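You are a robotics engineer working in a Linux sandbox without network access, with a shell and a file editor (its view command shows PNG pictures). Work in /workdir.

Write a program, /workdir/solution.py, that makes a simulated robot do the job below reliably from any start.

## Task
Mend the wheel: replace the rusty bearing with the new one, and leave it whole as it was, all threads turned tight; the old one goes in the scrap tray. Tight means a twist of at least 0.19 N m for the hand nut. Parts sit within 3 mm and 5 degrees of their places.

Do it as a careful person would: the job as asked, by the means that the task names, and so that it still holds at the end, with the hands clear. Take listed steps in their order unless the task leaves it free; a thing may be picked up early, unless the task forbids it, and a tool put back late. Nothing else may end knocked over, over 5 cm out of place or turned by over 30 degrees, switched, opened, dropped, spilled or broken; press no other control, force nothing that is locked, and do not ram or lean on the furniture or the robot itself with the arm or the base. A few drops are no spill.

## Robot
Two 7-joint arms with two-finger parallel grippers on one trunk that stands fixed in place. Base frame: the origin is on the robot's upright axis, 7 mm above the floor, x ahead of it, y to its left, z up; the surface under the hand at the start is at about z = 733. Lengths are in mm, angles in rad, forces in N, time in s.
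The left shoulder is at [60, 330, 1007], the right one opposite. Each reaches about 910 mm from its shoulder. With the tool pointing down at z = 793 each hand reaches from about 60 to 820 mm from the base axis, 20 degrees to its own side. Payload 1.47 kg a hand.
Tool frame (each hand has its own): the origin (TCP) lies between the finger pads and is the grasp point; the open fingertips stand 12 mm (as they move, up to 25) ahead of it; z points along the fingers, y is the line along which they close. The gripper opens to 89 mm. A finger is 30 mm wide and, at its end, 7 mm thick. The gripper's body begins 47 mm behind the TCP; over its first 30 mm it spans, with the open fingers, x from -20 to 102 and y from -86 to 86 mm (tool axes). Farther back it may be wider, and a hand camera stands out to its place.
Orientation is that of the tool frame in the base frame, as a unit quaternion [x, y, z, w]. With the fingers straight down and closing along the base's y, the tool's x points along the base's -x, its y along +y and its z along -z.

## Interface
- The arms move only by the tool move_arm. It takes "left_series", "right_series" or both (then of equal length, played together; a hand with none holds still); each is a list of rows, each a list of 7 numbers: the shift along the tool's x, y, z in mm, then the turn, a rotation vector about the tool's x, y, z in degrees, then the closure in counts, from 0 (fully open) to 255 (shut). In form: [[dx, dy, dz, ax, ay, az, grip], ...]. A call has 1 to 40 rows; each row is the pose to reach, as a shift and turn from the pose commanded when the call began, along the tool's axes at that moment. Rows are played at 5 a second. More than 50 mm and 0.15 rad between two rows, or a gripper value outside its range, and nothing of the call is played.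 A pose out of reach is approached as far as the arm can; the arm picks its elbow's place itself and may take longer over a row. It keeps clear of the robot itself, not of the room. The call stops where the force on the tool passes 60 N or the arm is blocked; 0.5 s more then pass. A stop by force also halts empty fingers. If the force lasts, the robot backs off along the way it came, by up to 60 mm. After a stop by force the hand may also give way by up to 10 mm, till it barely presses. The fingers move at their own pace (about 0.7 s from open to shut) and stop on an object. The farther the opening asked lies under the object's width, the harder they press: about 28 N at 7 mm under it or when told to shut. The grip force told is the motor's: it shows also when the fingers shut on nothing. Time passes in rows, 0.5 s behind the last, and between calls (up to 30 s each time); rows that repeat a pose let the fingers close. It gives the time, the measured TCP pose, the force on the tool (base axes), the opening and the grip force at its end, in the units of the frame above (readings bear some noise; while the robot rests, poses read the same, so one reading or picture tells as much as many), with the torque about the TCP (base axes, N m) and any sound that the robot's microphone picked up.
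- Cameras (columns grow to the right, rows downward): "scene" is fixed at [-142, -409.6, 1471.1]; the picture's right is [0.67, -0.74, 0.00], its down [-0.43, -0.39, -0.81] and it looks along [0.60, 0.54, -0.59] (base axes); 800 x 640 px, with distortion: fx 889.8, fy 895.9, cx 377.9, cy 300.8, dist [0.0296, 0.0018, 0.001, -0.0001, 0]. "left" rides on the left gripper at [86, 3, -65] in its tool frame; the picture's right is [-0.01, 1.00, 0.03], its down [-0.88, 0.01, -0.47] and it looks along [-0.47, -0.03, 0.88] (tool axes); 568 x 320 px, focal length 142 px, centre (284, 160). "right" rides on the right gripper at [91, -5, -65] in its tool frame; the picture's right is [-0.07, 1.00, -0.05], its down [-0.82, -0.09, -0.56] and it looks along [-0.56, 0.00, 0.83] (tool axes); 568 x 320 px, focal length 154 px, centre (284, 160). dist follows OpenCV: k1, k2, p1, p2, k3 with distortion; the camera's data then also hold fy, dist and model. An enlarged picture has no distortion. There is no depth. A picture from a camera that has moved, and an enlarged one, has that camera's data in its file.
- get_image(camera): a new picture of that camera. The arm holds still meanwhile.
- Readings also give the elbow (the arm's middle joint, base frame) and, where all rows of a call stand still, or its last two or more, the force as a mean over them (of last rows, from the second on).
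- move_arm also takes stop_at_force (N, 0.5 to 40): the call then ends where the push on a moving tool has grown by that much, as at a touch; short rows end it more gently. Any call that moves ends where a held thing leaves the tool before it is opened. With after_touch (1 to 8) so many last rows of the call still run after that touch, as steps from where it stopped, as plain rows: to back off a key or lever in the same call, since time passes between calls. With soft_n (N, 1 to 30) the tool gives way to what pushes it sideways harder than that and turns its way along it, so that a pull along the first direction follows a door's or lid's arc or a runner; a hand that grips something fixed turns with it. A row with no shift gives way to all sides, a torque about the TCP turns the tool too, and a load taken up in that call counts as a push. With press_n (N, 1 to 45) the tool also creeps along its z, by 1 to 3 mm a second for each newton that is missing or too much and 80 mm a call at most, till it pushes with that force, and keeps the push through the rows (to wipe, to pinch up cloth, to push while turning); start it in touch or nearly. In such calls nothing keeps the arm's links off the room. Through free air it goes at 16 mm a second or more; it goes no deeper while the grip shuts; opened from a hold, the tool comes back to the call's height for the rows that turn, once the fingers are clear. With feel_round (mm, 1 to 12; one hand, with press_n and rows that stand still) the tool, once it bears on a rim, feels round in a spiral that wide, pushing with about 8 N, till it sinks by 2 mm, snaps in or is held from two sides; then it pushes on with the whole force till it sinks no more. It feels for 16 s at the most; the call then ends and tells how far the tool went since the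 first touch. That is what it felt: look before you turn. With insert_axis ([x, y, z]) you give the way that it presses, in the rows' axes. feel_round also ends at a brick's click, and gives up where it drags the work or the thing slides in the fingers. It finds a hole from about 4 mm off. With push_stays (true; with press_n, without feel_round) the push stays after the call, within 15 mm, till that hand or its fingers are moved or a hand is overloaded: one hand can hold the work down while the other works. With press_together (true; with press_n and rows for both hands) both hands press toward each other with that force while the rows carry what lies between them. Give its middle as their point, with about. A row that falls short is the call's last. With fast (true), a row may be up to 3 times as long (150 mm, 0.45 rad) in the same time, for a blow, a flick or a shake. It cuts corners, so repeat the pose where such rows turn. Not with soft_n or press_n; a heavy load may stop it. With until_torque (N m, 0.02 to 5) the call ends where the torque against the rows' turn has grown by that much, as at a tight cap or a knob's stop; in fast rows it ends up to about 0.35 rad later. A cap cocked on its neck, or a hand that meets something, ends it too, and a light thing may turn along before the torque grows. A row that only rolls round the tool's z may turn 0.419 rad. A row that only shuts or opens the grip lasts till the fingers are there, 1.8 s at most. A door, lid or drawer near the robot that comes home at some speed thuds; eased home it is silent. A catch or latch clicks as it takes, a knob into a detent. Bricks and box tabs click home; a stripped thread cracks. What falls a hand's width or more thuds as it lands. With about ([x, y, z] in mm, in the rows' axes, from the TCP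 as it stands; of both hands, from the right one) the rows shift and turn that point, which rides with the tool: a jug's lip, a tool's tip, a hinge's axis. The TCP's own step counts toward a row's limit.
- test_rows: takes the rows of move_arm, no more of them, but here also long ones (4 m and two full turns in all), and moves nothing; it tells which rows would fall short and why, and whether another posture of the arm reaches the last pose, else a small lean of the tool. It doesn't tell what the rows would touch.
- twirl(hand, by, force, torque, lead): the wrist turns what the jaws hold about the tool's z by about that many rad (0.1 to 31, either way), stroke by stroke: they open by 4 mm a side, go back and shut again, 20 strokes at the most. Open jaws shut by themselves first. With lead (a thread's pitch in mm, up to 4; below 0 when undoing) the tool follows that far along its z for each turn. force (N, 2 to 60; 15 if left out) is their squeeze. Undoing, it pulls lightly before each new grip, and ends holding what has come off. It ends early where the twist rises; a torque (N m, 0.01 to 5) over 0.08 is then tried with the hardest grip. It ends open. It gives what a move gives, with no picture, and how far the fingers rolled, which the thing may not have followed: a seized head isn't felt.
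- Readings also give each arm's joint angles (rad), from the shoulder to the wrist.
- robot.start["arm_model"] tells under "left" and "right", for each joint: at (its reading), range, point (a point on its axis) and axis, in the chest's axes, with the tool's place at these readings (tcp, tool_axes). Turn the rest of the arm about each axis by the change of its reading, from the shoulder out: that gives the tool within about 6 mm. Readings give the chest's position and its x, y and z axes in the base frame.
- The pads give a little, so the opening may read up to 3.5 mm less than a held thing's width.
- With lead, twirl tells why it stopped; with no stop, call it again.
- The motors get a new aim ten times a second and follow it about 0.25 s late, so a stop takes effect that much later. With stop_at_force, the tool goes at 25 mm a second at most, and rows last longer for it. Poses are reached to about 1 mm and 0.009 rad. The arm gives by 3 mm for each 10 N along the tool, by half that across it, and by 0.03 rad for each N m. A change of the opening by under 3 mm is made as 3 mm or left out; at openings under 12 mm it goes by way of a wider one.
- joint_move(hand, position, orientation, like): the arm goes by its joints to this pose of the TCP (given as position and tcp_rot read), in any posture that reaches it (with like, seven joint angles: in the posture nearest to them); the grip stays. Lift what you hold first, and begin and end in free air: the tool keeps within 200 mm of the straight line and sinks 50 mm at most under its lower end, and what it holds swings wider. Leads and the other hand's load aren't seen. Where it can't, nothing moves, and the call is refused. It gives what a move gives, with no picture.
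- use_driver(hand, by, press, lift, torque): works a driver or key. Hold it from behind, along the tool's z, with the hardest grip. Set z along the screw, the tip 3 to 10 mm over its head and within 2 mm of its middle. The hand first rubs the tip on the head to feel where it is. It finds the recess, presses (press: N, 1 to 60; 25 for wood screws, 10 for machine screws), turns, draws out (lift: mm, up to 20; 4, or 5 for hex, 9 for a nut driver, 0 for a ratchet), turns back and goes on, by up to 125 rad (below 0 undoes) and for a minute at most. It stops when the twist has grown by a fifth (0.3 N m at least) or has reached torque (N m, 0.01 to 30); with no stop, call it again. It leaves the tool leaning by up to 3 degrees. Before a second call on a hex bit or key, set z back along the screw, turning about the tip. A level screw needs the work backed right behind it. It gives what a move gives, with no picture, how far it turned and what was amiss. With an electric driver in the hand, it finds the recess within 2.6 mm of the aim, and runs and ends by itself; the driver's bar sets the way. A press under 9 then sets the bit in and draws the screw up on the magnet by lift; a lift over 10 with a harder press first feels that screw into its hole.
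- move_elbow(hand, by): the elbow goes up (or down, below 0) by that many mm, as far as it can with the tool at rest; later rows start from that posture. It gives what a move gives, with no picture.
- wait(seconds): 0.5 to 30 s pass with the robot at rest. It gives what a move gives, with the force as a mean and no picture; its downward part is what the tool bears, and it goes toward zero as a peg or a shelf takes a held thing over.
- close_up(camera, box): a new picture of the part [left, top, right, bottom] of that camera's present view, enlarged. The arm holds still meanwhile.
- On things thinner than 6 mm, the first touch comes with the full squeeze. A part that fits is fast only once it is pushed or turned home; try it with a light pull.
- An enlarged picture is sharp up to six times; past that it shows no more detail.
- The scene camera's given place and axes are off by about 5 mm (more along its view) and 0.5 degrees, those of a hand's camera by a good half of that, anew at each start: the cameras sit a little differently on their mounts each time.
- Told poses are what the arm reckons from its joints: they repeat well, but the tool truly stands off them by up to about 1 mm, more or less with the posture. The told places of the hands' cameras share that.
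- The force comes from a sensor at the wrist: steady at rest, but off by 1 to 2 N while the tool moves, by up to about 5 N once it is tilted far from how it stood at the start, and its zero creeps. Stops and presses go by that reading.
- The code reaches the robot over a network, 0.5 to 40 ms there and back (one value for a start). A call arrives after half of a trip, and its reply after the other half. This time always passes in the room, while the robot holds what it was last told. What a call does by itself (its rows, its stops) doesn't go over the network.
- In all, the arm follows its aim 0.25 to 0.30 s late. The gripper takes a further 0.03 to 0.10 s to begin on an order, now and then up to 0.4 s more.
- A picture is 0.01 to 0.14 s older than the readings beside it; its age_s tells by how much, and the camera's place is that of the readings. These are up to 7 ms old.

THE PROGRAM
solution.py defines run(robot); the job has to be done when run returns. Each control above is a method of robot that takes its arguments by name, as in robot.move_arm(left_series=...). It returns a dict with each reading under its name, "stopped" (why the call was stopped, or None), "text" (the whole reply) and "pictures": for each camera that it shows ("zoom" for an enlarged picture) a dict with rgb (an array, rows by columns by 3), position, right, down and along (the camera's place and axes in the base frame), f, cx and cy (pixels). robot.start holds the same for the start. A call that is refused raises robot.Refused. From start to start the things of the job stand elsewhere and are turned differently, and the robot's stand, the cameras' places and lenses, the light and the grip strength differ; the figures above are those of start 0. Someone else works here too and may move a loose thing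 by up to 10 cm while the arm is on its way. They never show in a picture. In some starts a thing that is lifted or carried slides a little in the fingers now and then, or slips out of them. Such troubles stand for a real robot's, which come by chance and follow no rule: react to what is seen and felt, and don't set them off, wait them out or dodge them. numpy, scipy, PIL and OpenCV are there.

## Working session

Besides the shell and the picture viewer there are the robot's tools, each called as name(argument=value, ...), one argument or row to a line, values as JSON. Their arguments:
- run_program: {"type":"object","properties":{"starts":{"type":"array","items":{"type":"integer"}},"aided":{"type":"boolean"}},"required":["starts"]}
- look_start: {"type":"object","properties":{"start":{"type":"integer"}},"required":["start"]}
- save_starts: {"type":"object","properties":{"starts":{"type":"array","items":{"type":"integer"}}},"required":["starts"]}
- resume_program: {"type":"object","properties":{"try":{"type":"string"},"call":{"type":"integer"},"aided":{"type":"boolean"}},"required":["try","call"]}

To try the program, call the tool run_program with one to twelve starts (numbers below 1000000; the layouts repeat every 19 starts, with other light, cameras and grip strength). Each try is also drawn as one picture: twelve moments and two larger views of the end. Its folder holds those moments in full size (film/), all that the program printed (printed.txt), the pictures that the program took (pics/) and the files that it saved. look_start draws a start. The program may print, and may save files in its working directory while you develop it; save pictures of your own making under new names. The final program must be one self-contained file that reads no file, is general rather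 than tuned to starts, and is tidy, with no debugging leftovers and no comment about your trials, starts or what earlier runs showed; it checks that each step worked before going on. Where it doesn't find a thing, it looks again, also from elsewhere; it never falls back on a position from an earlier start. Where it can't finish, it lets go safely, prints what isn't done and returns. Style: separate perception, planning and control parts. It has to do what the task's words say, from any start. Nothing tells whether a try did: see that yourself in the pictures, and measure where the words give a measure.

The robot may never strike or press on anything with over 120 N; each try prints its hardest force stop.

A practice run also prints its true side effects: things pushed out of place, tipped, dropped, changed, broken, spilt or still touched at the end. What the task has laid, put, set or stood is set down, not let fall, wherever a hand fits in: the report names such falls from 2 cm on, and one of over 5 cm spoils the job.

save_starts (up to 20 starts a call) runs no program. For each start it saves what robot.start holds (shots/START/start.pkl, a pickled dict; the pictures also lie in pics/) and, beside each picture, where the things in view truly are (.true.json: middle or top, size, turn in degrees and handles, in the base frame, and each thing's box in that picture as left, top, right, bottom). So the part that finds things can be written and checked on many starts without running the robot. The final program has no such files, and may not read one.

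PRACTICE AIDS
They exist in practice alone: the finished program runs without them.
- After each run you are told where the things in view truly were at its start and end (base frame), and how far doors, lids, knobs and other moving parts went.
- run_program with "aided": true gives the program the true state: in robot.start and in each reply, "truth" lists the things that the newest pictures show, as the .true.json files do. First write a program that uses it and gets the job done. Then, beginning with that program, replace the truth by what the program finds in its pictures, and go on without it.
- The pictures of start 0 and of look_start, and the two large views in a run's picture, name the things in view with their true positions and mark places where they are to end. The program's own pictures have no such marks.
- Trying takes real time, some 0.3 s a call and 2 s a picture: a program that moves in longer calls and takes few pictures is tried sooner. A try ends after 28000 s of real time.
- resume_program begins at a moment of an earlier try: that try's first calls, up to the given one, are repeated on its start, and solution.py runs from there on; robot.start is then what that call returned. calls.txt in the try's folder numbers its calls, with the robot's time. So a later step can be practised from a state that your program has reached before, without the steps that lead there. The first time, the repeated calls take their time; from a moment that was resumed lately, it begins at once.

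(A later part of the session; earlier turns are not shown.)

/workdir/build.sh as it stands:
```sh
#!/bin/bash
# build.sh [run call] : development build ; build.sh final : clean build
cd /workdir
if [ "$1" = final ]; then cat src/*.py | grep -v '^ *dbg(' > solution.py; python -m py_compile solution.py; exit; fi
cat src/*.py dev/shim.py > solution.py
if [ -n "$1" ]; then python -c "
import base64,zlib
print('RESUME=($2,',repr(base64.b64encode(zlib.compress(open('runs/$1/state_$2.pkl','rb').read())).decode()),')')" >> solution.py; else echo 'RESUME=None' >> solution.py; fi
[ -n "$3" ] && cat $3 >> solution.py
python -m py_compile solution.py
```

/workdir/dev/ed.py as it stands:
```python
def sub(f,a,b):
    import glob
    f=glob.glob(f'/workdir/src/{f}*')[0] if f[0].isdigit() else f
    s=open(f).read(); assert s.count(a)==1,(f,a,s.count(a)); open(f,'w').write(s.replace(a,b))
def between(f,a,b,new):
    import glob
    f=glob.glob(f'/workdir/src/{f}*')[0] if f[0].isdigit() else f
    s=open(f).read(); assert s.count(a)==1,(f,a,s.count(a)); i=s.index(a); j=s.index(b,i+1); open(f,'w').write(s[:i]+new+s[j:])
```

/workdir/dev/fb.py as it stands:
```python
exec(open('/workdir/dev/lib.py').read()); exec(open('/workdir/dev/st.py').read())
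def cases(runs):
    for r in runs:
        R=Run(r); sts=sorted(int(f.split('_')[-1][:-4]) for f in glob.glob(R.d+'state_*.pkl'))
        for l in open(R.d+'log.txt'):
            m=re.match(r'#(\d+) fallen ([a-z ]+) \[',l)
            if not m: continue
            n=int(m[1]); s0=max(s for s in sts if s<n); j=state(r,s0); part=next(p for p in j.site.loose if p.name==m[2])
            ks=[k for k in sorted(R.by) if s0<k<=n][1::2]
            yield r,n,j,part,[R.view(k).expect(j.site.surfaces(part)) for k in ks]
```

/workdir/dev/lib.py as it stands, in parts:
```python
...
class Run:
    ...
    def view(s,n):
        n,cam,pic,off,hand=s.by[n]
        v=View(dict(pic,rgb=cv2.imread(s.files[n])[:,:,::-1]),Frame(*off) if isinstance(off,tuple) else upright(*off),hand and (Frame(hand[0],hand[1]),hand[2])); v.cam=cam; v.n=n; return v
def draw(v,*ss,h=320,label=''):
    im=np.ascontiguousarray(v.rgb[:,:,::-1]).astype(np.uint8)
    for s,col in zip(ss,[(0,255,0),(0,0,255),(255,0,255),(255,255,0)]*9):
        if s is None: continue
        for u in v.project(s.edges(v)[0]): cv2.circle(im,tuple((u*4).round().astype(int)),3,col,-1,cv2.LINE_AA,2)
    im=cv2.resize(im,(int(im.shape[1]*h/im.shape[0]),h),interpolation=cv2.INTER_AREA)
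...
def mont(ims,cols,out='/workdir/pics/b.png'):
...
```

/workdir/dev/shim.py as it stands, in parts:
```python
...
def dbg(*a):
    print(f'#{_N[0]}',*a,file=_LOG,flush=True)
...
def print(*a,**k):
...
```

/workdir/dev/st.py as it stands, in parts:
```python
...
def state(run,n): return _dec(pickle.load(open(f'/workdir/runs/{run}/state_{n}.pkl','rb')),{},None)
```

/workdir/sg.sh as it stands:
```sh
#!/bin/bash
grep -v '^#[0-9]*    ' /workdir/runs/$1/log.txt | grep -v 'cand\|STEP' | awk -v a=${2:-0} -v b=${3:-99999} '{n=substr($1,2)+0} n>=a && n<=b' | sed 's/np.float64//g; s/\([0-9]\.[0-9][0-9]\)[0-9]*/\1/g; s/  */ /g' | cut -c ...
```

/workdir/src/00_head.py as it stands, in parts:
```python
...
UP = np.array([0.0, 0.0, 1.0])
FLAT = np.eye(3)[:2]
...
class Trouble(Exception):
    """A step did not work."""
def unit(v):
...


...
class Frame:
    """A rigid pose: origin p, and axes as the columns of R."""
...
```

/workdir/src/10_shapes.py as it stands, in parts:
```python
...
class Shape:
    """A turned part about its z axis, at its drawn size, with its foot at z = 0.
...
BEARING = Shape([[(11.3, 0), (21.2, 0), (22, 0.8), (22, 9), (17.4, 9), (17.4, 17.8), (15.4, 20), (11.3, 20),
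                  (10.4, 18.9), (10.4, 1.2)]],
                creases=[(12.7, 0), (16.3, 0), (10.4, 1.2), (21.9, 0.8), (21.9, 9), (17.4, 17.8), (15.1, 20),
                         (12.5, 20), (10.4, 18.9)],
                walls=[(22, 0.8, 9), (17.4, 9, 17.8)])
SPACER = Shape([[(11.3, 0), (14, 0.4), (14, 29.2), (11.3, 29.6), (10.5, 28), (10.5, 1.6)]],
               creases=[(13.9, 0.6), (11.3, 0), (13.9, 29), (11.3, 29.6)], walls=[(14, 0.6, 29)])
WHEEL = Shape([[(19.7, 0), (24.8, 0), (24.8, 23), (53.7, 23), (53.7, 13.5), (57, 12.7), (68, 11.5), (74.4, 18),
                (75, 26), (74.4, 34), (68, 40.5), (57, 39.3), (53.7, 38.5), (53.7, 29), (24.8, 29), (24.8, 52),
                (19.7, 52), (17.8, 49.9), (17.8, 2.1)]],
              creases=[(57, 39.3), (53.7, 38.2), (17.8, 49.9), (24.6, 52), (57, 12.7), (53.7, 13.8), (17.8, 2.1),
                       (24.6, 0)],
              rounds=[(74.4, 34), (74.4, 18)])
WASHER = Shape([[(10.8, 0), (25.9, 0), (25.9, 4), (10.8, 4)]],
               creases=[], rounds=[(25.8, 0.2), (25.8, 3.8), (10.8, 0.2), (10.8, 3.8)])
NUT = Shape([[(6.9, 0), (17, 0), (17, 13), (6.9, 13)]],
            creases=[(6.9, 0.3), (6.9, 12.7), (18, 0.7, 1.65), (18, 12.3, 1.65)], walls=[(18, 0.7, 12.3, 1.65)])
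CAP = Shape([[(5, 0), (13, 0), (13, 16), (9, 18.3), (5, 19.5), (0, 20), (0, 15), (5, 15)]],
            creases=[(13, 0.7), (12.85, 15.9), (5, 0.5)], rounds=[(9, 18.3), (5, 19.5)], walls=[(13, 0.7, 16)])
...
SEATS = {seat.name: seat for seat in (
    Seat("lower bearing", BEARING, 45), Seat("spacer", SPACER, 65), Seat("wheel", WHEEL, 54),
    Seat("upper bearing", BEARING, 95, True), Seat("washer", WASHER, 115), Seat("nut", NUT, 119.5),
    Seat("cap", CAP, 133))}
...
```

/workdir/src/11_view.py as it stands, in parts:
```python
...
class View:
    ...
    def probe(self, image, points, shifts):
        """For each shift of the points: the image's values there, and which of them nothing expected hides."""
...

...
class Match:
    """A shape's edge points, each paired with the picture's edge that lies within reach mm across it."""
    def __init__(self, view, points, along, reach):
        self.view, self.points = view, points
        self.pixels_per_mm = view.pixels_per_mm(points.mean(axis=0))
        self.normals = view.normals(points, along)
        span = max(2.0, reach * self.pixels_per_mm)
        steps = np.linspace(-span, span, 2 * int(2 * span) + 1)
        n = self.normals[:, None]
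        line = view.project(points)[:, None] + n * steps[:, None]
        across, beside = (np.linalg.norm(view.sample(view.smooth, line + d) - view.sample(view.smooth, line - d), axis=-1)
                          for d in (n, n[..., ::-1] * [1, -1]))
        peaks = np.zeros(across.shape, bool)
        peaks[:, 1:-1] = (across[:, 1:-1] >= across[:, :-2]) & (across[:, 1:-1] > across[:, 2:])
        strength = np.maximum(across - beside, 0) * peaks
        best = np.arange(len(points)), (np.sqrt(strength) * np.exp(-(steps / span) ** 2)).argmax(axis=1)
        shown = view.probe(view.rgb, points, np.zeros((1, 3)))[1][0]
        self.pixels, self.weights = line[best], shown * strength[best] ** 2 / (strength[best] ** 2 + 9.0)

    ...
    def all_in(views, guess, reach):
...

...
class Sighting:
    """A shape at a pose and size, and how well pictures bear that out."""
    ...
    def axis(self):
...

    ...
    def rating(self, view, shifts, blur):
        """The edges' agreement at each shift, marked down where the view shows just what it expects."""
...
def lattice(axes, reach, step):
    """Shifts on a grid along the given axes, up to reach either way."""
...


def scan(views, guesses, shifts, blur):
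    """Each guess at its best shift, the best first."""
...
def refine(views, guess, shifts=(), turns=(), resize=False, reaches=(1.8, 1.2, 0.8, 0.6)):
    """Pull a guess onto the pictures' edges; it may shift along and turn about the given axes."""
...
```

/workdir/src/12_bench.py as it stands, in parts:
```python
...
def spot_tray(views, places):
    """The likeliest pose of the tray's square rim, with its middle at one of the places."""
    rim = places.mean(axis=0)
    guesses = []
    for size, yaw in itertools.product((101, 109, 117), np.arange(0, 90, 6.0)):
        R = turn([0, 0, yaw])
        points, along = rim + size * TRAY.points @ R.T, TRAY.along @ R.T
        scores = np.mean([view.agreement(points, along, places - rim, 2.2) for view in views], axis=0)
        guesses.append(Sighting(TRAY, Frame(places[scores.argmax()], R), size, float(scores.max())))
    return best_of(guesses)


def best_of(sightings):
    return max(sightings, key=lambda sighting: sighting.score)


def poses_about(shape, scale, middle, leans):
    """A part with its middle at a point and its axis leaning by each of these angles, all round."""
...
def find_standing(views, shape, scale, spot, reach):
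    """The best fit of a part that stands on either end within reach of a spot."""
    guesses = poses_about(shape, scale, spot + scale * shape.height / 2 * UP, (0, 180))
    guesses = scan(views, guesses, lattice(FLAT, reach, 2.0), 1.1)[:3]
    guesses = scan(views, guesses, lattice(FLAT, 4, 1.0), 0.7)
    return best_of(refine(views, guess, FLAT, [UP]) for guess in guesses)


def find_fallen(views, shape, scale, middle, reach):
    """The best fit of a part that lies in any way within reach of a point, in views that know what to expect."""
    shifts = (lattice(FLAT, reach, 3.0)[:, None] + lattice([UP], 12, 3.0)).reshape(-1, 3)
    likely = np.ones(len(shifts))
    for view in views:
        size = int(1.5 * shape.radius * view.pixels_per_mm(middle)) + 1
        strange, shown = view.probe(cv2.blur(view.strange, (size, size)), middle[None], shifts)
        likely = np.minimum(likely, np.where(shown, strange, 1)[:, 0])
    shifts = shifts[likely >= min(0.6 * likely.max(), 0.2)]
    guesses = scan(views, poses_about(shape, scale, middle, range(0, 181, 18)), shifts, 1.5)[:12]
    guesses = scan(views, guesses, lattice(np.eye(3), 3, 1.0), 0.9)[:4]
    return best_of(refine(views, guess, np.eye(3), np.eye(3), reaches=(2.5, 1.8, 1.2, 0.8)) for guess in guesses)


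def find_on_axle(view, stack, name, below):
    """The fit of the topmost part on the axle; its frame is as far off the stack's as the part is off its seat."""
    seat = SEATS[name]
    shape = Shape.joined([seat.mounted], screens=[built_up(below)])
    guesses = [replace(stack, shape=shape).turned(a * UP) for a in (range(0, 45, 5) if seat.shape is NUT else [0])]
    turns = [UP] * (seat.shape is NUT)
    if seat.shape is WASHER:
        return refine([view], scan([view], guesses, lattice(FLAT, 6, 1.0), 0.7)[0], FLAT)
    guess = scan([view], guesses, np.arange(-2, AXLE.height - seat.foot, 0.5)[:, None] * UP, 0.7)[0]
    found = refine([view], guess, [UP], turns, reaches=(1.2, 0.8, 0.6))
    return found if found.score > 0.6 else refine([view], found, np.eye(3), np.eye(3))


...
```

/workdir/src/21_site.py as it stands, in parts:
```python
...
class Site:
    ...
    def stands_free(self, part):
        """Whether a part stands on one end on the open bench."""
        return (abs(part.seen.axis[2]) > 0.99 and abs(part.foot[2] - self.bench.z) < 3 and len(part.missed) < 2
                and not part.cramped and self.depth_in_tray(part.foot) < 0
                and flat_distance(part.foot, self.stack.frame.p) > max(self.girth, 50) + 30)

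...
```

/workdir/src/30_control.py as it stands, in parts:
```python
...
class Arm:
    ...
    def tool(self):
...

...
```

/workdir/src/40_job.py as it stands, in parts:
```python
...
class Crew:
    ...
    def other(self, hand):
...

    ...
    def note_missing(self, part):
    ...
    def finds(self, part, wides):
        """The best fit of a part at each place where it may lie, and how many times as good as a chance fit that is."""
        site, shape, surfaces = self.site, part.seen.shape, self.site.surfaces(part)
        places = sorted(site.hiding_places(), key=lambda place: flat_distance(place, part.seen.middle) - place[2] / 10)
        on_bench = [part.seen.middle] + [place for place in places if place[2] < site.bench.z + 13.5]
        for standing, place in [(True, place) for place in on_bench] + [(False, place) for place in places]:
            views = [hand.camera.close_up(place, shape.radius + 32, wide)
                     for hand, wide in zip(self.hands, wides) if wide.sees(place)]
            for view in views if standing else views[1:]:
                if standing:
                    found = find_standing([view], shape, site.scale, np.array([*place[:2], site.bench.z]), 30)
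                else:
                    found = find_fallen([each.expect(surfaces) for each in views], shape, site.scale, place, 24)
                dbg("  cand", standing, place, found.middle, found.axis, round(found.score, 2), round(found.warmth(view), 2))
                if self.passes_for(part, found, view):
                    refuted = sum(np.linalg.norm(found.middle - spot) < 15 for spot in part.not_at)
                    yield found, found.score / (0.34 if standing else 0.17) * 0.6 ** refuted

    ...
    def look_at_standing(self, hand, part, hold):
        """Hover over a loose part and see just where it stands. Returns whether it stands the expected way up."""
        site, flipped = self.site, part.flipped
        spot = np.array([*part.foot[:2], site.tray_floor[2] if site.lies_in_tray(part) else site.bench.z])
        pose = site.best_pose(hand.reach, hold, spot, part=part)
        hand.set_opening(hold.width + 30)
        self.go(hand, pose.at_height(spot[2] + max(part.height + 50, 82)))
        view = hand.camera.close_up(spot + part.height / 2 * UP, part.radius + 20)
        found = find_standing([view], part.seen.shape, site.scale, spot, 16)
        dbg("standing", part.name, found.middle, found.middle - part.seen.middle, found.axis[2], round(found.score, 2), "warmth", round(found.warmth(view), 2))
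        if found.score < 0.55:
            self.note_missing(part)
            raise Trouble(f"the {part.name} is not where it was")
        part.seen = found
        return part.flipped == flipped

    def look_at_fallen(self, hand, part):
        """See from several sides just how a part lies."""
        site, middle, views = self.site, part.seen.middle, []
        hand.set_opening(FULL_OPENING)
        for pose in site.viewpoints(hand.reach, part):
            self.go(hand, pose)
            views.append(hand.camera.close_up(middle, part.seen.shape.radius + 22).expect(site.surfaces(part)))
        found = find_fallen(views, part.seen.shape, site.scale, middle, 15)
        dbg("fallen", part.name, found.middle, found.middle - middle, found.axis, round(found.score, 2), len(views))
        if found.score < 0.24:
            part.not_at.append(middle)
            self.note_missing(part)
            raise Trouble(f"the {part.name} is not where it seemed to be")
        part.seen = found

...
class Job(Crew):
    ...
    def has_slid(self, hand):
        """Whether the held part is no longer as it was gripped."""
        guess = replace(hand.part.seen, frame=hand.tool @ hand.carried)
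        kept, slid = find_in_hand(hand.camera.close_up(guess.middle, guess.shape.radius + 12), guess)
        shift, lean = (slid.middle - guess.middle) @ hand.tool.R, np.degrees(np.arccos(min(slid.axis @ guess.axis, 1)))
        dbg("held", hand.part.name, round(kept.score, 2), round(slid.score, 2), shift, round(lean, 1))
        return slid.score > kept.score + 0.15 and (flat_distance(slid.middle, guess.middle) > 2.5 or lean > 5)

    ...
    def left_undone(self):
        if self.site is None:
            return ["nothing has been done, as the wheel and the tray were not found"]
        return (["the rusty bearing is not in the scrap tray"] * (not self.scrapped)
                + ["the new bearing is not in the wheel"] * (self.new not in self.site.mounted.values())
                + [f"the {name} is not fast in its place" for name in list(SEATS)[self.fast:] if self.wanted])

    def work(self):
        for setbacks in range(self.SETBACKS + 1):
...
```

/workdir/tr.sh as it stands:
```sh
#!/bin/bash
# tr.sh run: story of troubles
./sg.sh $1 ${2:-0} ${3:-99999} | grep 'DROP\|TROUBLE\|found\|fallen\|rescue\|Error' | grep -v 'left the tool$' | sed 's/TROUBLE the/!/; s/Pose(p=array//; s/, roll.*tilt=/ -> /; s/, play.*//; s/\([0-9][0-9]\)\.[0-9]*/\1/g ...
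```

View /workdir/pics/b.png

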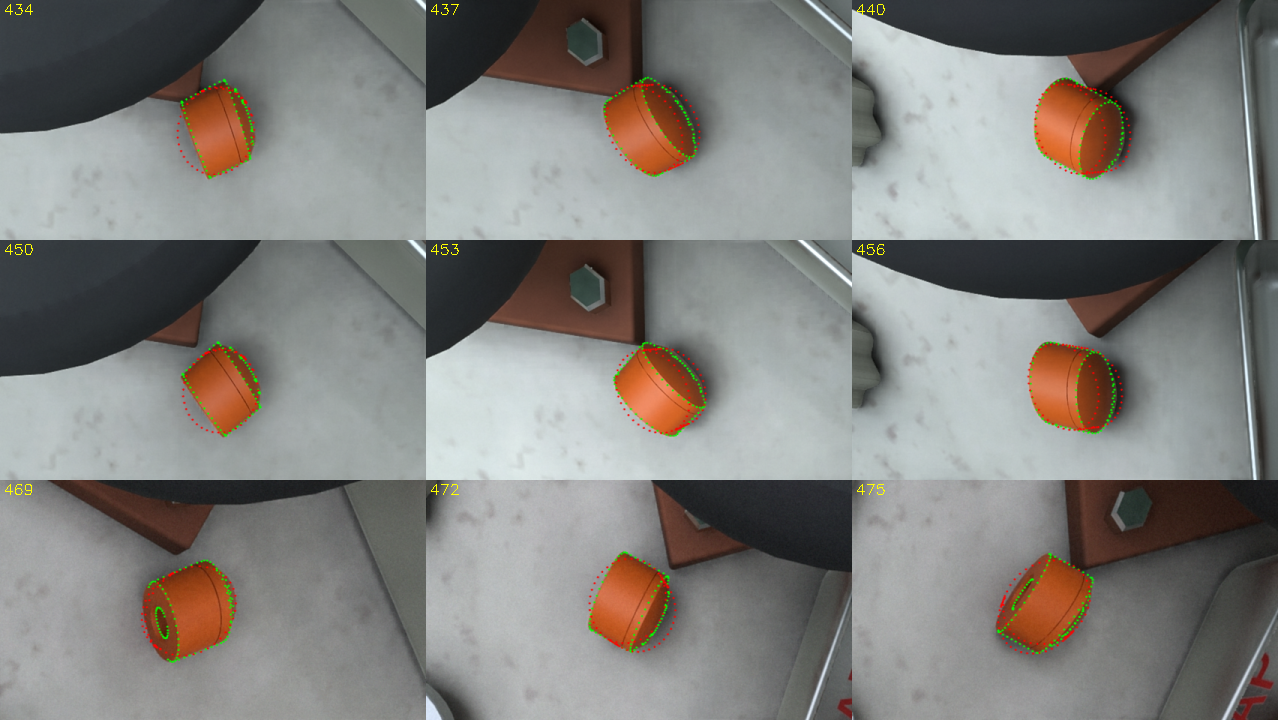

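```bash
cd /workdir && python - <<'E'
exec(open('/workdir/dev/fb.py').read())
C=[c for c in cases(['020_start2']) if c[3].name=='cap']
ax={143:([574,13,827],[0,0,-1.]),440:([534.14,4.26,752.95],[-0.21,-0.97,0.1]),456:([529.51,5.88,752.22],[0.04,-0.99,0.1]),475:([529.85,9.55,753.01],[0.07,-0.99,0.14])}
def mk(r=13,top=15.9,dome=4,hole=5,seam=None,z0=0.7):
    d=lambda q: top+dome*(1-(q/r)**2)
    return Shape([[(hole,0),(r,0),(r,top),(9,d(9)),(5,d(5)),(0,d(0)),(0,15),(hole,15)]],creases=[(r,z0),(r-.15,top),(hole,0.5)]+([(r,seam)] if seam else []),rounds=[(9,d(9)),(5,d(5))],walls=[(r,z0,top)])
def ev(sh):
    out=[]
    for r,n,j,part,views in C:
        m,a=ax[n]; a=unit(np.array(a,float)); R=Rotation.align_vectors([a],[UP])[0].as_matrix()
        g=Sighting(sh,Frame(np.array(m)-a*9.5*j.site.scale,R),j.site.scale)
        out.append(refine(views,g,np.eye(3),np.eye(3),reaches=(2.5,1.8,1.8,1.2,1.2,0.8,0.6)))
    return out
import warnings; warnings.simplefilter('ignore')
print(C[0][2].site.scale)
p=dict(r=13,top=15.9,dome=4,hole=5,seam=13,z0=0.7)
for rep in range(2):
  for k,ds in dict(top=(-1,0,0.7,1.4),seam=(-1,-.5,0,.5,1),dome=(-1.5,-.7,0,.5),hole=(-1,-.5,0,.5),r=(-.3,0,.3)).items():
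    sc=[np.mean([s.score for s in ev(mk(**dict(p,**{k:p[k]+d})))]) for d in ds]; p[k]+=ds[int(np.argmax(sc))]; print(k,np.round(sc,3),p[k])
o=ev(mk(**p)); print([(round(s.score,2),s.axis,s.middle) for s in o])
mont([draw(v,s,h=300)[:,110:430] for c,s in zip(C,o) for v in c[4]][3:],5)
E
```

```text
0.9410730804153473
top [0.58 0.68 0.71 0.67] 16.6
seam [0.66 0.7  0.71 0.71 0.72] 14
dome [0.73 0.7  0.72 0.73] 2.5
hole [0.7  0.72 0.73 0.72] 5
r [0.74 0.73 0.69] 12.7
top [0.61 0.74 0.69 0.66] 16.6
seam [0.72 0.73 0.74 0.68 0.65] 14
dome [0.75 0.73 0.74 0.7 ] 1.0
hole [0.72 0.74 0.75 0.73] 5
r [0.73 0.75 0.73] 12.7
[(0.92, array([ 0.  ,  0.01, -1.  ]), array([574.36,  13.5 , 828.39])), (0.72, array([-0.21, -0.97,  0.1 ]), array([534.48,   6.14, 752.55])), (0.72, array([ 0.05, -0.99,  0.1 ]), array([529.38,   7.87, 751.59])), (0.64, array([ 0.06, -0.99,  0.13]), array([529.76,  10.79, 752.87]))]
```

View /workdir/pics/b.png

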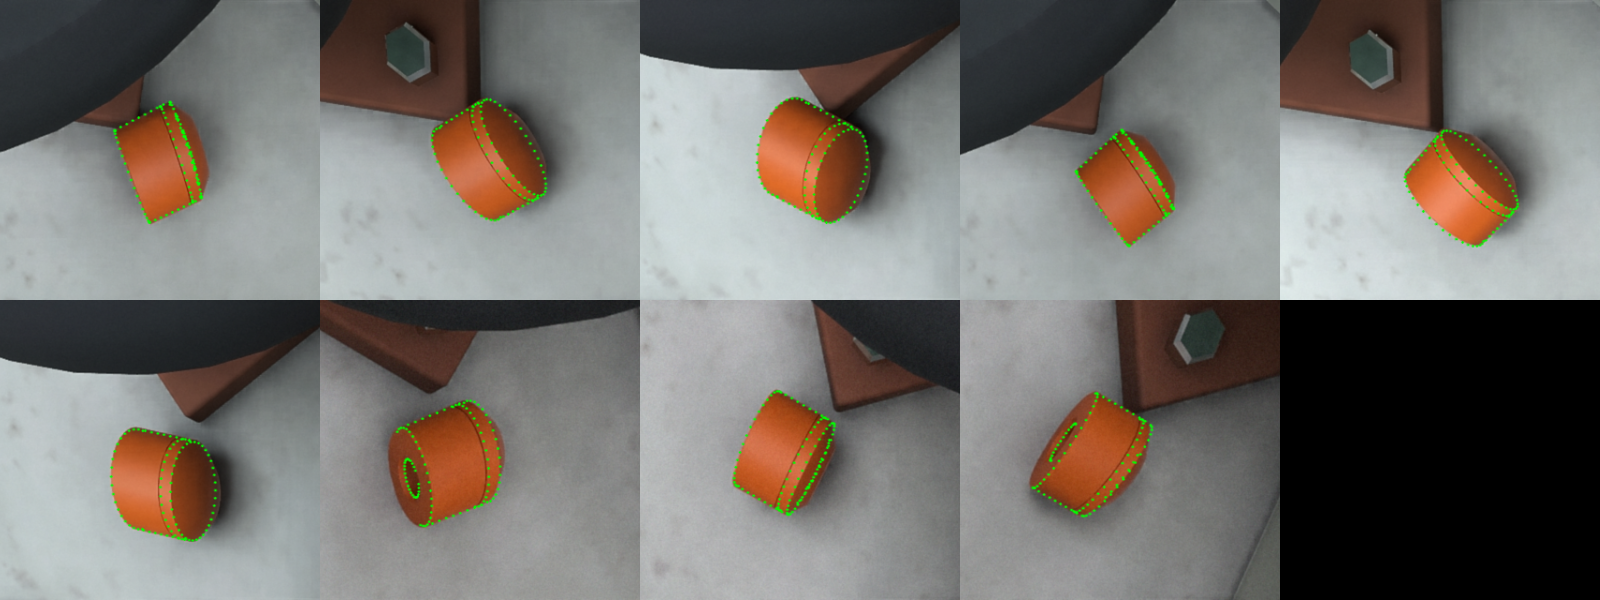

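```bash
cd /workdir && python - <<'E'
exec(open('/workdir/dev/ed.py').read())
sub('12','''    """The best fit of a part that stands on either end within reach of a spot."""
    guesses = poses_about(shape, scale, spot + scale * shape.height / 2 * UP, (0, 180))
    guesses = scan(views, guesses, lattice(FLAT, reach, 2.0), 1.1)[:3]
    guesses = scan(views, guesses, lattice(FLAT, 4, 1.0), 0.7)
''','''    """The best fit of a part that stands on either end within reach of a spot. On its dome, the cap may lean."""
    guesses = poses_about(shape, scale, spot + scale * shape.height / 2 * UP, (0, 180) + (155, 167) * (shape is CAP))
    guesses = scan(views, guesses, lattice(FLAT, reach, 2.0), 1.1)
    guesses = scan(views, guesses, lattice(FLAT, 4, 1.0), 0.6)[:3]
''')
sub('12',"def find_fallen(views, shape, scale, middle, reach):","def find_fallen(views, shape, scale, middle, reach, tries):")
sub('12',"""shifts, 1.5)[:12]
    guesses = scan(views, guesses, lattice(np.eye(3), 3, 1.0), 0.9)[:4]
    return best_of(refine(views, guess, np.eye(3), np.eye(3), reaches=(2.5, 1.8, 1.2, 0.8)) for guess in guesses)
""","""shifts, 1.5)
    guesses = scan(views, guesses[:tries ** 2], lattice(np.eye(3), 3, 1.0), 0.7)
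    guesses.sort(key=lambda guess, others=tuple(guesses): sum(
        other.score > guess.score and other.axis @ guess.axis > 0.85 for other in others) > (shape is NUT))
    return best_of(refine(views, guess, np.eye(3), np.eye(3), reaches=(2.5, 1.8, 1.2, 0.8)) for guess in guesses[:tries])
""")
sub('40',"shape, site.scale, place, 24)","shape, site.scale, place, 24, 4)")
sub('40',"site.scale, middle, 15)","site.scale, middle, 15, 9)")
sub('21',"""        return (abs(part.seen.axis[2]) > 0.99 and abs""","""        on_end = abs(part.seen.axis[2]) > (0.9 if part.seen.shape is CAP and part.flipped else 0.99)
        return (on_end and abs""")
E
cat runs/0{16,19,20}*/log.txt | grep ' standing ' | sed 's/.* standing //; s/\[.*\]//' | awk '{k=$1; v[k]=v[k]" "$(NF-2)} END{for(k in v) print k, v[k]}'
python - <<'E'
exec(open('/workdir/dev/fb.py').read())
R=Run('020_start2')
for n in (644,648,656,660):
    f=find_standing([R.view(n)],CAP,0.941,np.array([489,0,741.6]),16); print(n,round(f.score,2),f.axis,f.middle)
import subprocess
for r,n,j,part,views in cases([os.path.basename(d) for d in sorted(glob.glob('runs/019*')+glob.glob('runs/020*'))]):
    t=time.time(); f=find_fallen(views,part.seen.shape,j.site.scale,part.seen.middle,15,9)
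    old=[l for l in open(f'runs/{r}/log.txt') if l.startswith(f'#{n} fallen')][0].split('] [')[-1].strip()
    print(r,n,part.name,np.round(f.middle),f.axis,round(f.score,2),'| old',re.sub(' +',' ',old),round(time.time()-t))
E
```

```text
spacer  0.94 0.94 0.94 0.94 0.94 0.88
cap  0.98 0.98 0.97 0.98 0.98 0.98 0.97 0.98 0.98 0.97 0.97 0.97 0.98 0.97 0.98 0.53 0.53 0.55 0.62 0.61 0.97 0.98
wheel  0.85 0.88 0.86 0.84 0.85 0.82
nut  0.63 0.74 0.73 0.71 0.67 0.73 0.69 0.73 0.67 0.06 0.72 0.73 0.67 0.69 0.64 0.66
washer  0.93 0.96 0.95 0.96 0.95 0.95 0.93 0.96 0.96 0.92 0.96 0.94 0.93
new  0.84 0.8 0.22 0.88 0.9 0.89 0.91 0.91 0.03 0.93 0.89 0.87 0.91 0.8 0.86 0.89 0.82 0.89 0.89 0.93
upper  0.83 0.92 0.89 0.9 0.88 0.95
rusty  0.89 0.89 0.82 0.86 0.83 0.84 0.77 0.87 0.91 0.93 0.89 0.87 0.81 0.85 0.89
644 0.54 [0. 0. 1.] [489.49  -5.11 751.01]
648 0.53 [0. 0. 1.] [489.63  -0.86 751.01]
656 0.53 [0. 0. 1.] [489.16  -1.63 751.01]
660 0.55 [0. 0. 1.] [489.57  -0.94 751.01]
019_start0 225 nut [433.  38. 832.] [-0.09  0.04  1.  ] 0.81 | old -0.09 0.04 1. ] 0.81 2 4
019_start0 355 upper bearing [492.  55. 843.] [ 0.03  0.03 -1.  ] 0.82 | old 0.02 0.03 -1. ] 0.82 2 2
019_start10 210 nut [557. -26. 874.] [ 0.03 -0.01  1.  ] 0.73 | old 0.03 -0.01 1. ] 0.73 2 3
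019_start10 329 rusty bearing [556. -26. 856.] [-0.21  0.03  0.98] 0.81 | old -0.21 0.03 0.98] 0.81 3 4
019_start16 173 nut [584.   4. 831.] [0.05 0.49 0.87] 0.73 | old 0.06 0.48 0.87] 0.74 2 4
019_start16 216 nut [584.   4. 831.] [0.05 0.49 0.87] 0.75 | old 0.05 0.49 0.87] 0.75 2 4
019_start2 134 cap [612.   6. 878.] [ 0.   -0.01  1.  ] 0.95 | old 0. -0.01 1. ] 0.93 2 2
019_start7 539 upper bearing [277. 135. 755.] [ 0.9   0.17 -0.39] 0.45 | old 0.9 0.17 -0.39] 0.45 2 2
020_start2 143 cap [574.  13. 827.] [ 0.01 -0.01 -1.  ] 0.96 | old 0.01 -0.01 -1. ] 0.96 3 3
020_start2 419 new bearing [498.  46. 759.] [ 0.38 -0.79 -0.48] 0.68 | old 0.38 -0.79 -0.48] 0.68 3 3
020_start2 440 cap [534.   4. 753.] [-0.21 -0.97  0.1 ] 0.75 | old -0.13 0.19 0.97] 0.66 3 3
020_start2 456 cap [530.   6. 752.] [ 0.04 -0.99  0.1 ] 0.72 | old -0.11 0.16 0.98] 0.65 3 3
020_start2 475 cap [531.   9. 750.] [-0.25  0.34  0.91] 0.68 | old -0.04 0.31 0.95] 0.65 3 3
020_start3 318 spacer [533. 235. 738.] [-0.2  -0.96  0.21] 0.05 | old 0.15 0.99 0. ] 0.05 3 2
020_start3 356 spacer [532. 205. 746.] [-0.31 -0.95 -0.  ] 0.76 | old -0.31 -0.95 -0. ] 0.76 3 3
020_start6 135 cap [688. 110. 832.] [ 0.01 -0.   -1.  ] 0.94 | old 0.01 -0.01 -1. ] 0.94 3 3
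020_start6 150 cap [688. 110. 832.] [ 0.01 -0.   -1.  ] 0.93 | old 0.01 -0. -1. ] 0.93 3 3
020_start6 165 cap [688. 110. 832.] [-0.01  0.02 -1.  ] 0.94 | old -0.01 0.02 -1. ] 0.94 3 3
020_start7 275 rusty bearing [477.  30. 868.] [-0.5  -0.7   0.51] 0.75 | old -0.5 -0.7 0.51] 0.75 3 4
```

```bash
cd /workdir && python - <<'E'
exec(open('/workdir/dev/fb.py').read())
R=Run('020_start2'); ims=[]
for n in (644,648,660):
    v=R.view(n); g=poses_about(CAP,0.941,np.array([489,0,751.]),(125,135,145,155,167,180))
    g=scan([v],g,lattice(FLAT,12,1.0),0.6)[:8]
    f=best_of(refine([v],x,FLAT,np.eye(3),reaches=(2.5,1.8,1.2,0.8,0.6)) for x in g); print(n,round(f.score,2),f.axis,f.middle,[round(x.score,2) for x in g[:3]])
    ims.append(draw(v,f,h=400))
mont(ims,3)
E
```

```text
644 0.48 [ 0.01  0.39 -0.92] [490.32  -6.94 751.5 ] [0.53, 0.53, 0.53]
648 0.55 [ 0.52  0.27 -0.81] [490.88  -1.23 751.12] [0.61, 0.61, 0.59]
660 0.58 [ 0.53  0.29 -0.8 ] [490.66  -1.09 751.21] [0.61, 0.61, 0.58]
```

View /workdir/pics/b.png

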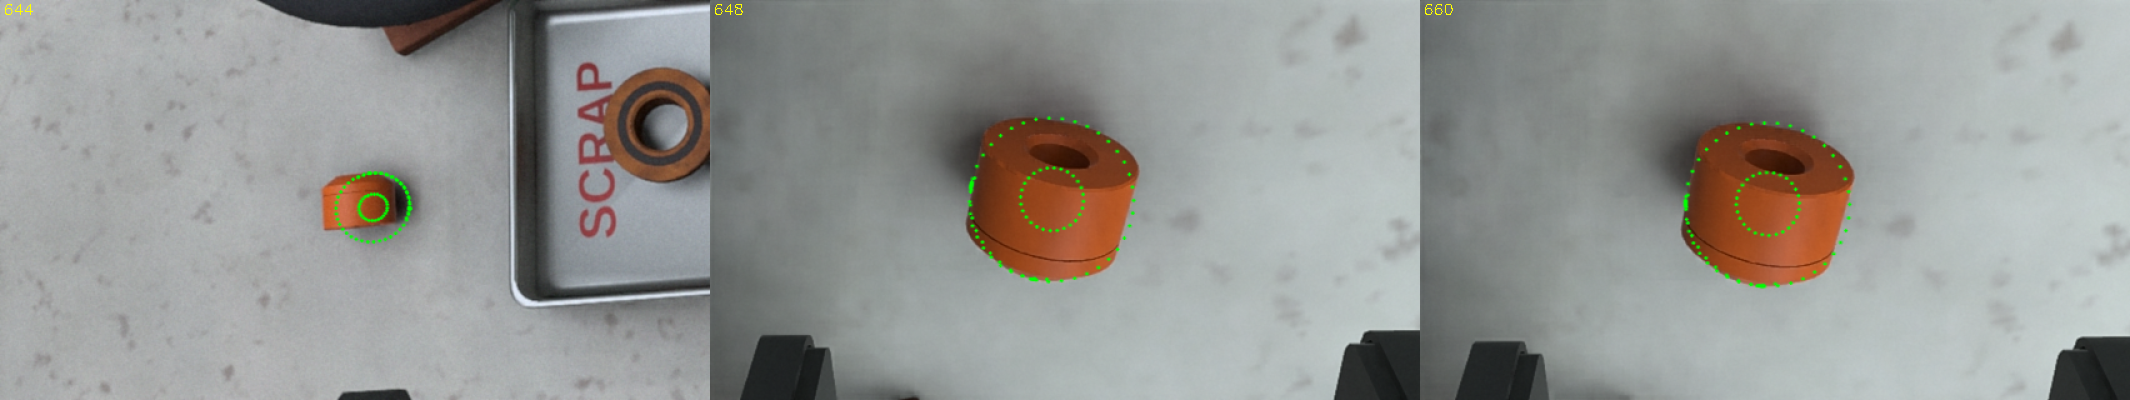

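```bash
cd /workdir && python - <<'E'
exec(open('/workdir/dev/ed.py').read())
sub('12',' On its dome, the cap may lean.','')
sub('12',' + (155, 167) * (shape is CAP))',')')
sub('12','''1.1)
    guesses = scan(views, guesses, lattice(FLAT, 4, 1.0), 0.6)[:3]
''','''1.1)[:3]
    guesses = scan(views, guesses, lattice(FLAT, 4, 1.0), 0.7)
''')
sub('21',"""        on_end = abs(part.seen.axis[2]) > (0.9 if part.seen.shape is CAP and part.flipped else 0.99)
        return (on_end and abs""","""        return (abs(part.seen.axis[2]) > 0.99 and abs""")
E
python - <<'E'
exec(open('/workdir/dev/fb.py').read())
C=[c for c in cases(['020_start2']) if c[3].name=='cap'][1:]
def mk(r=13,top=15.9,hole=[(5,.5)],seam=None,z0=0.7):
    return Shape([[(5, 0), (13, 0), (13, 16), (9, 18.3), (5, 19.5), (0, 20), (0, 15), (5, 15)]],creases=[(r,z0),(r-.15,top)]+hole+([(r,seam)] if seam else []),rounds=[(9,18.3),(5,19.5)],walls=[(r,z0,top)])
for kw in (dict(),dict(seam=13.4),dict(r=12.8,top=16.4,seam=13.9,z0=0.3,hole=[(5.6,0),(4.7,1.5)])):
  CAP=mk(**kw); print(kw)
  for r,n,j,part,views in C:
    shifts = (lattice(FLAT, 9, 3.0)[:, None] + lattice([UP], 6, 3.0)).reshape(-1, 3)
    g=scan(views, poses_about(CAP, j.site.scale, part.seen.middle, range(0, 181, 18)), shifts, 1.5)
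    g=scan(views,g,lattice(np.eye(3),3,1.0),0.5)
    d=[x for i,x in enumerate(g) if all(x.axis@y.axis<0.85 for y in g[:i])]
    fs=[refine(views,x,np.eye(3),np.eye(3),reaches=(2.5,1.8,1.2,0.8)) for x in d[:5]]
    print(' ',n,len(d),*[f"{'T' if f.axis[1]<-0.9 else 'f'}{x.score:.2f}/{f.score:.2f}/{np.mean([f.rating(v,lattice(np.eye(3),1.2,.4),0.25).max() for v in views]):.2f}" for x,f in zip(d,fs)])
E
```

```text
{}
  440 6 f0.70/0.58/0.57 T0.68/0.74/0.74 f0.56/0.52/0.47 f0.52/0.47/0.42 f0.50/0.62/0.61
  456 8 T0.69/0.72/0.72 f0.69/0.61/0.59 f0.67/0.64/0.59 f0.55/0.58/0.56 f0.54/0.50/0.46
  475 4 f0.72/0.67/0.61 T0.64/0.67/0.67 f0.54/0.52/0.49 f0.53/0.52/0.46
{'seam': 13.4}
  440 6 f0.70/0.58/0.57 f0.68/0.63/0.57 T0.59/0.65/0.67 f0.55/0.50/0.44 f0.50/0.52/0.49
  456 7 f0.68/0.60/0.58 f0.68/0.63/0.56 T0.60/0.65/0.67 f0.55/0.54/0.49 f0.55/0.54/0.50
  475 4 f0.72/0.67/0.60 T0.58/0.60/0.61 f0.55/0.55/0.49 f0.47/0.45/0.43
{'r': 12.8, 'top': 16.4, 'seam': 13.9, 'z0': 0.3, 'hole': [(5.6, 0), (4.7, 1.5)]}
  440 7 f0.69/0.65/0.58 f0.68/0.61/0.56 T0.62/0.70/0.71 f0.48/0.51/0.50 f0.47/0.43/0.38
  456 6 f0.68/0.63/0.58 f0.67/0.55/0.55 T0.61/0.70/0.70 f0.51/0.51/0.48 f0.47/0.45/0.41
  475 4 f0.71/0.66/0.61 T0.64/0.68/0.68 f0.54/0.52/0.49 f0.48/0.47/0.42
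```

```bash
cd /workdir && python - <<'E'
exec(open('/workdir/dev/fb.py').read())
for r,n,j,part,views in cases([os.path.basename(d) for d in sorted(glob.glob('runs/019*')+glob.glob('runs/020*'))]):
    shifts = (lattice(FLAT, 9, 3.0)[:, None] + lattice([UP], 9, 3.0)).reshape(-1, 3)
    g=scan(views, poses_about(part.seen.shape, j.site.scale, part.seen.middle, range(0, 181, 18)), shifts, 1.5)
    g=scan(views,g[:81],lattice(np.eye(3),3,1.0),0.7)
    d=[x for i,x in enumerate(g) if all(x.axis@y.axis<0.85 for y in g[:i])]
    fs=[refine(views,x,np.eye(3),np.eye(3),reaches=(2.5,1.8,1.2,0.8)) for x in d[:5]]
    print(r[:3],n,part.name[:6],*[f"{f.score:.2f}/{np.mean([m.weights.mean() for m in Match.all_in(views,f,0.7)]):.2f}({f.axis[2]:.1f})" for x,f in zip(d,fs)])
E
```

```text
019 225 nut 0.81/0.77(1.0)
019 355 upper  0.79/0.80(-1.0) 0.55/0.37(1.0)
019 210 nut 0.69/0.79(1.0)
019 329 rusty  0.81/0.72(1.0) 0.52/0.37(-1.0)
019 173 nut 0.73/0.72(0.9) 0.17/0.17(0.1) 0.16/0.24(0.0) 0.20/0.23(-0.0)
019 216 nut 0.75/0.72(0.9) 0.14/0.18(0.0) 0.15/0.22(0.0) 0.22/0.26(0.3)
019 134 cap 0.92/0.95(1.0) 0.67/0.70(-1.0) 0.39/0.42(-0.5) 0.34/0.37(0.0)
019 539 upper  0.25/0.29(0.6) 0.26/0.29(-0.6)
020 143 cap 0.96/0.93(-1.0) 0.96/0.91(1.0) 0.29/0.32(0.1)
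020 419 new be 0.68/0.75(-0.5) 0.39/0.44(0.5) 0.18/0.15(0.8) 0.16/0.14(-0.7)
020 440 cap 0.59/0.43(0.9) 0.66/0.47(1.0) 0.75/0.73(0.1) 0.52/0.42(0.5) 0.46/0.29(-1.0)
020 456 cap 0.62/0.45(0.9) 0.72/0.73(0.1) 0.50/0.37(-1.0) 0.56/0.53(-0.3)
020 475 cap 0.63/0.52(0.9) 0.67/0.74(0.1) 0.51/0.42(-0.9) 0.64/0.64(-0.1)
020 318 spacer 0.04/0.12(0.3) 0.04/0.09(1.0) 0.03/0.06(0.8) 0.03/0.05(0.8) 0.03/0.05(0.0)
020 356 spacer 0.76/0.85(-0.0) 0.76/0.84(0.0) 0.35/0.37(0.1) 0.30/0.34(0.5) 0.29/0.28(0.8)
020 135 cap 0.94/0.88(-1.0) 0.93/0.86(1.0)
020 150 cap 0.93/0.88(-1.0) 0.92/0.85(1.0) 0.37/0.35(0.4)
020 165 cap 0.94/0.88(-1.0) 0.92/0.85(1.0)
020 275 rusty  0.75/0.68(0.5) 0.36/0.33(-0.6) 0.27/0.27(-0.6)
```

```bash
cd /workdir && python - <<'E'
exec(open('/workdir/dev/ed.py').read())
sub('12','''    return best_of(guesses)


def best_of(sightings):
    return max(sightings, key=lambda sighting: sighting.score)
''','''    return max(guesses, key=lambda guess: guess.score)


def best_of(views, fits):
    """The fit that accounts for the most edges, less those that it claims in vain."""
    return max(fits, key=lambda fit: fit.score + sum(
        (match.weights - 0.3)[match.shown].sum() for match in Match.all_in(views, fit, 0.7)) / (50 * len(views)))
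''')
sub('11',"""        shown = view.probe(view.rgb, points, np.zeros((1, 3)))[1][0]
        self.pixels, self.weights = line[best], shown * ""","""        self.shown = view.probe(view.rgb, points, np.zeros((1, 3)))[1][0]
        self.pixels, self.weights = line[best], self.shown * """)
sub('12',"best_of(refine(views, guess, FLAT, [UP]) for guess in guesses)","best_of(views, [refine(views, guess, FLAT, [UP]) for guess in guesses])")
between('12',"    guesses.sort(key=","\n\ndef find_on_axle",'''    unlike = [guess for i, guess in enumerate(guesses) if sum(guess.axis @ other.axis > 0.85 for other in guesses[:i]) < 2]
    return best_of(views, [refine(views, guess, np.eye(3), np.eye(3), reaches=(2.5, 1.8, 1.2, 0.8))
                           for guess in unlike[:tries]])
''')
between('40',"        if found.score < 0.55:","    def look_at_fallen",'''        if found.score < 0.3:
            self.note_missing(part)
            raise Trouble(f"the {part.name} is not where it was")
        part.seen, part.awkward = found, found.score < (0.8 if found.shape is CAP else 0.52)
        return part.flipped == flipped and not part.awkward

''')
import glob
for f in glob.glob('src/*.py'): s=open(f).read(); open(f,'w').write(s.replace('cramped','awkward'))
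E
python - <<'E'
exec(open('/workdir/dev/fb.py').read())
runs=[os.path.basename(d) for d in sorted(glob.glob('runs/019*')+glob.glob('runs/020*'))]
for r,n,j,part,views in cases(runs):
    f=find_fallen(views,part.seen.shape,j.site.scale,part.seen.middle,15,9); print(n,part.name[:5],round(f.axis[2],1),round(f.score,2),end=' | ')
print(); bad=tot=0
for r in runs:
    R=Run(r); sts=sorted(int(f.split('_')[-1][:-4]) for f in glob.glob(R.d+'state_*.pkl'))
    for l in open(R.d+'log.txt'):
        m=re.match(r'#(\d+) standing ([a-z ]+) \[(.*?)\] \[.*\] (\S+) (\S+)',l)
        if not m: continue
        n=int(m[1]); j=state(r,max(s for s in sts if s<n)); sh={'cap':CAP,'nut':NUT,'washer':WASHER,'wheel':WHEEL,'spacer':SPACER}.get(m[2],BEARING)
        f=find_standing([R.view(n)],sh,j.site.scale,np.array(m[3].split(),float)-sh.height*j.site.scale/2*UP,16); tot+=1
        if abs(f.axis[2]-float(m[4]))>.1 or abs(f.score-float(m[5]))>.04: print(r,n,m[2],m[4],m[5],f.axis[2],round(f.score,2))
print(tot)
E
```

```text
225 nut 1.0 0.81 | 355 upper -1.0 0.82 | 210 nut 1.0 0.7 | 329 rusty 1.0 0.81 | 173 nut 0.9 0.73 | 216 nut 0.9 0.75 | 134 cap 1.0 0.92 | 539 upper -0.4 0.45 | 143 cap -1.0 0.96 | 419 new b -0.5 0.68 | 440 cap 0.1 0.75 | 456 cap 0.1 0.72 | 475 cap 0.1 0.67 | 318 space -0.1 0.05 | 356 space -0.0 0.76 | 135 cap -1.0 0.94 | 150 cap -1.0 0.93 | 165 cap -1.0 0.94 | 275 rusty 0.5 0.75 | 
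020_start11 433 cap 0.9999999999999999 0.98 -1.0 0.97
020_start11 445 cap 1.0000000000000002 0.97 -0.9999999999999999 0.97
020_start11 457 cap 0.9999999999999999 0.98 -1.0 0.97
63
```

```bash
cd /workdir && ./tr.sh 020_start11 | tail -5; python - <<'E'
exec(open('/workdir/dev/lib.py').read())
R=Run('020_start11'); mont([draw(R.view(n),h=160) for n in (433,445,457)],3)
E
```

```text
#309 ! nut is not where it was 
#319 found nut [368 -55 740] [0. 0. 1.] 0.71
#328 DROP nut
#330 ! left arm: the held thing left the tool 
#341 found nut [367 -55 740] [0. 0. 1.] 0.72
```

View /workdir/pics/b.png

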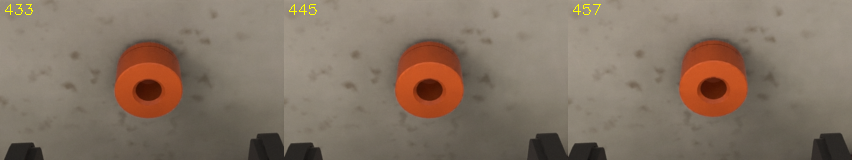

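```bash
cd /workdir && python - <<'E'
exec(open('/workdir/dev/ed.py').read())
sub('40',""" if self.wanted])
""",""" if self.wanted]
                + ["the cap has not snapped home"] * (self.fast == len(SEATS) and self.driven != "cap"))
""")
sub('40',"""        shift, lean = (slid.middle - guess.middle) @ hand.tool.R, np.degrees(np.arccos(min(slid.axis @ guess.axis, 1)))
        dbg("held", hand.part.name, round(kept.score, 2), round(slid.score, 2), shift, round(lean, 1))""","""        lean = np.degrees(np.arccos(min(slid.axis @ guess.axis, 1)))
        dbg("held", hand.part.name, round(kept.score, 2), round(slid.score, 2), (slid.middle - guess.middle) @ hand.tool.R, round(lean, 1))""")
E
./build.sh
```

```text
(no output)
```

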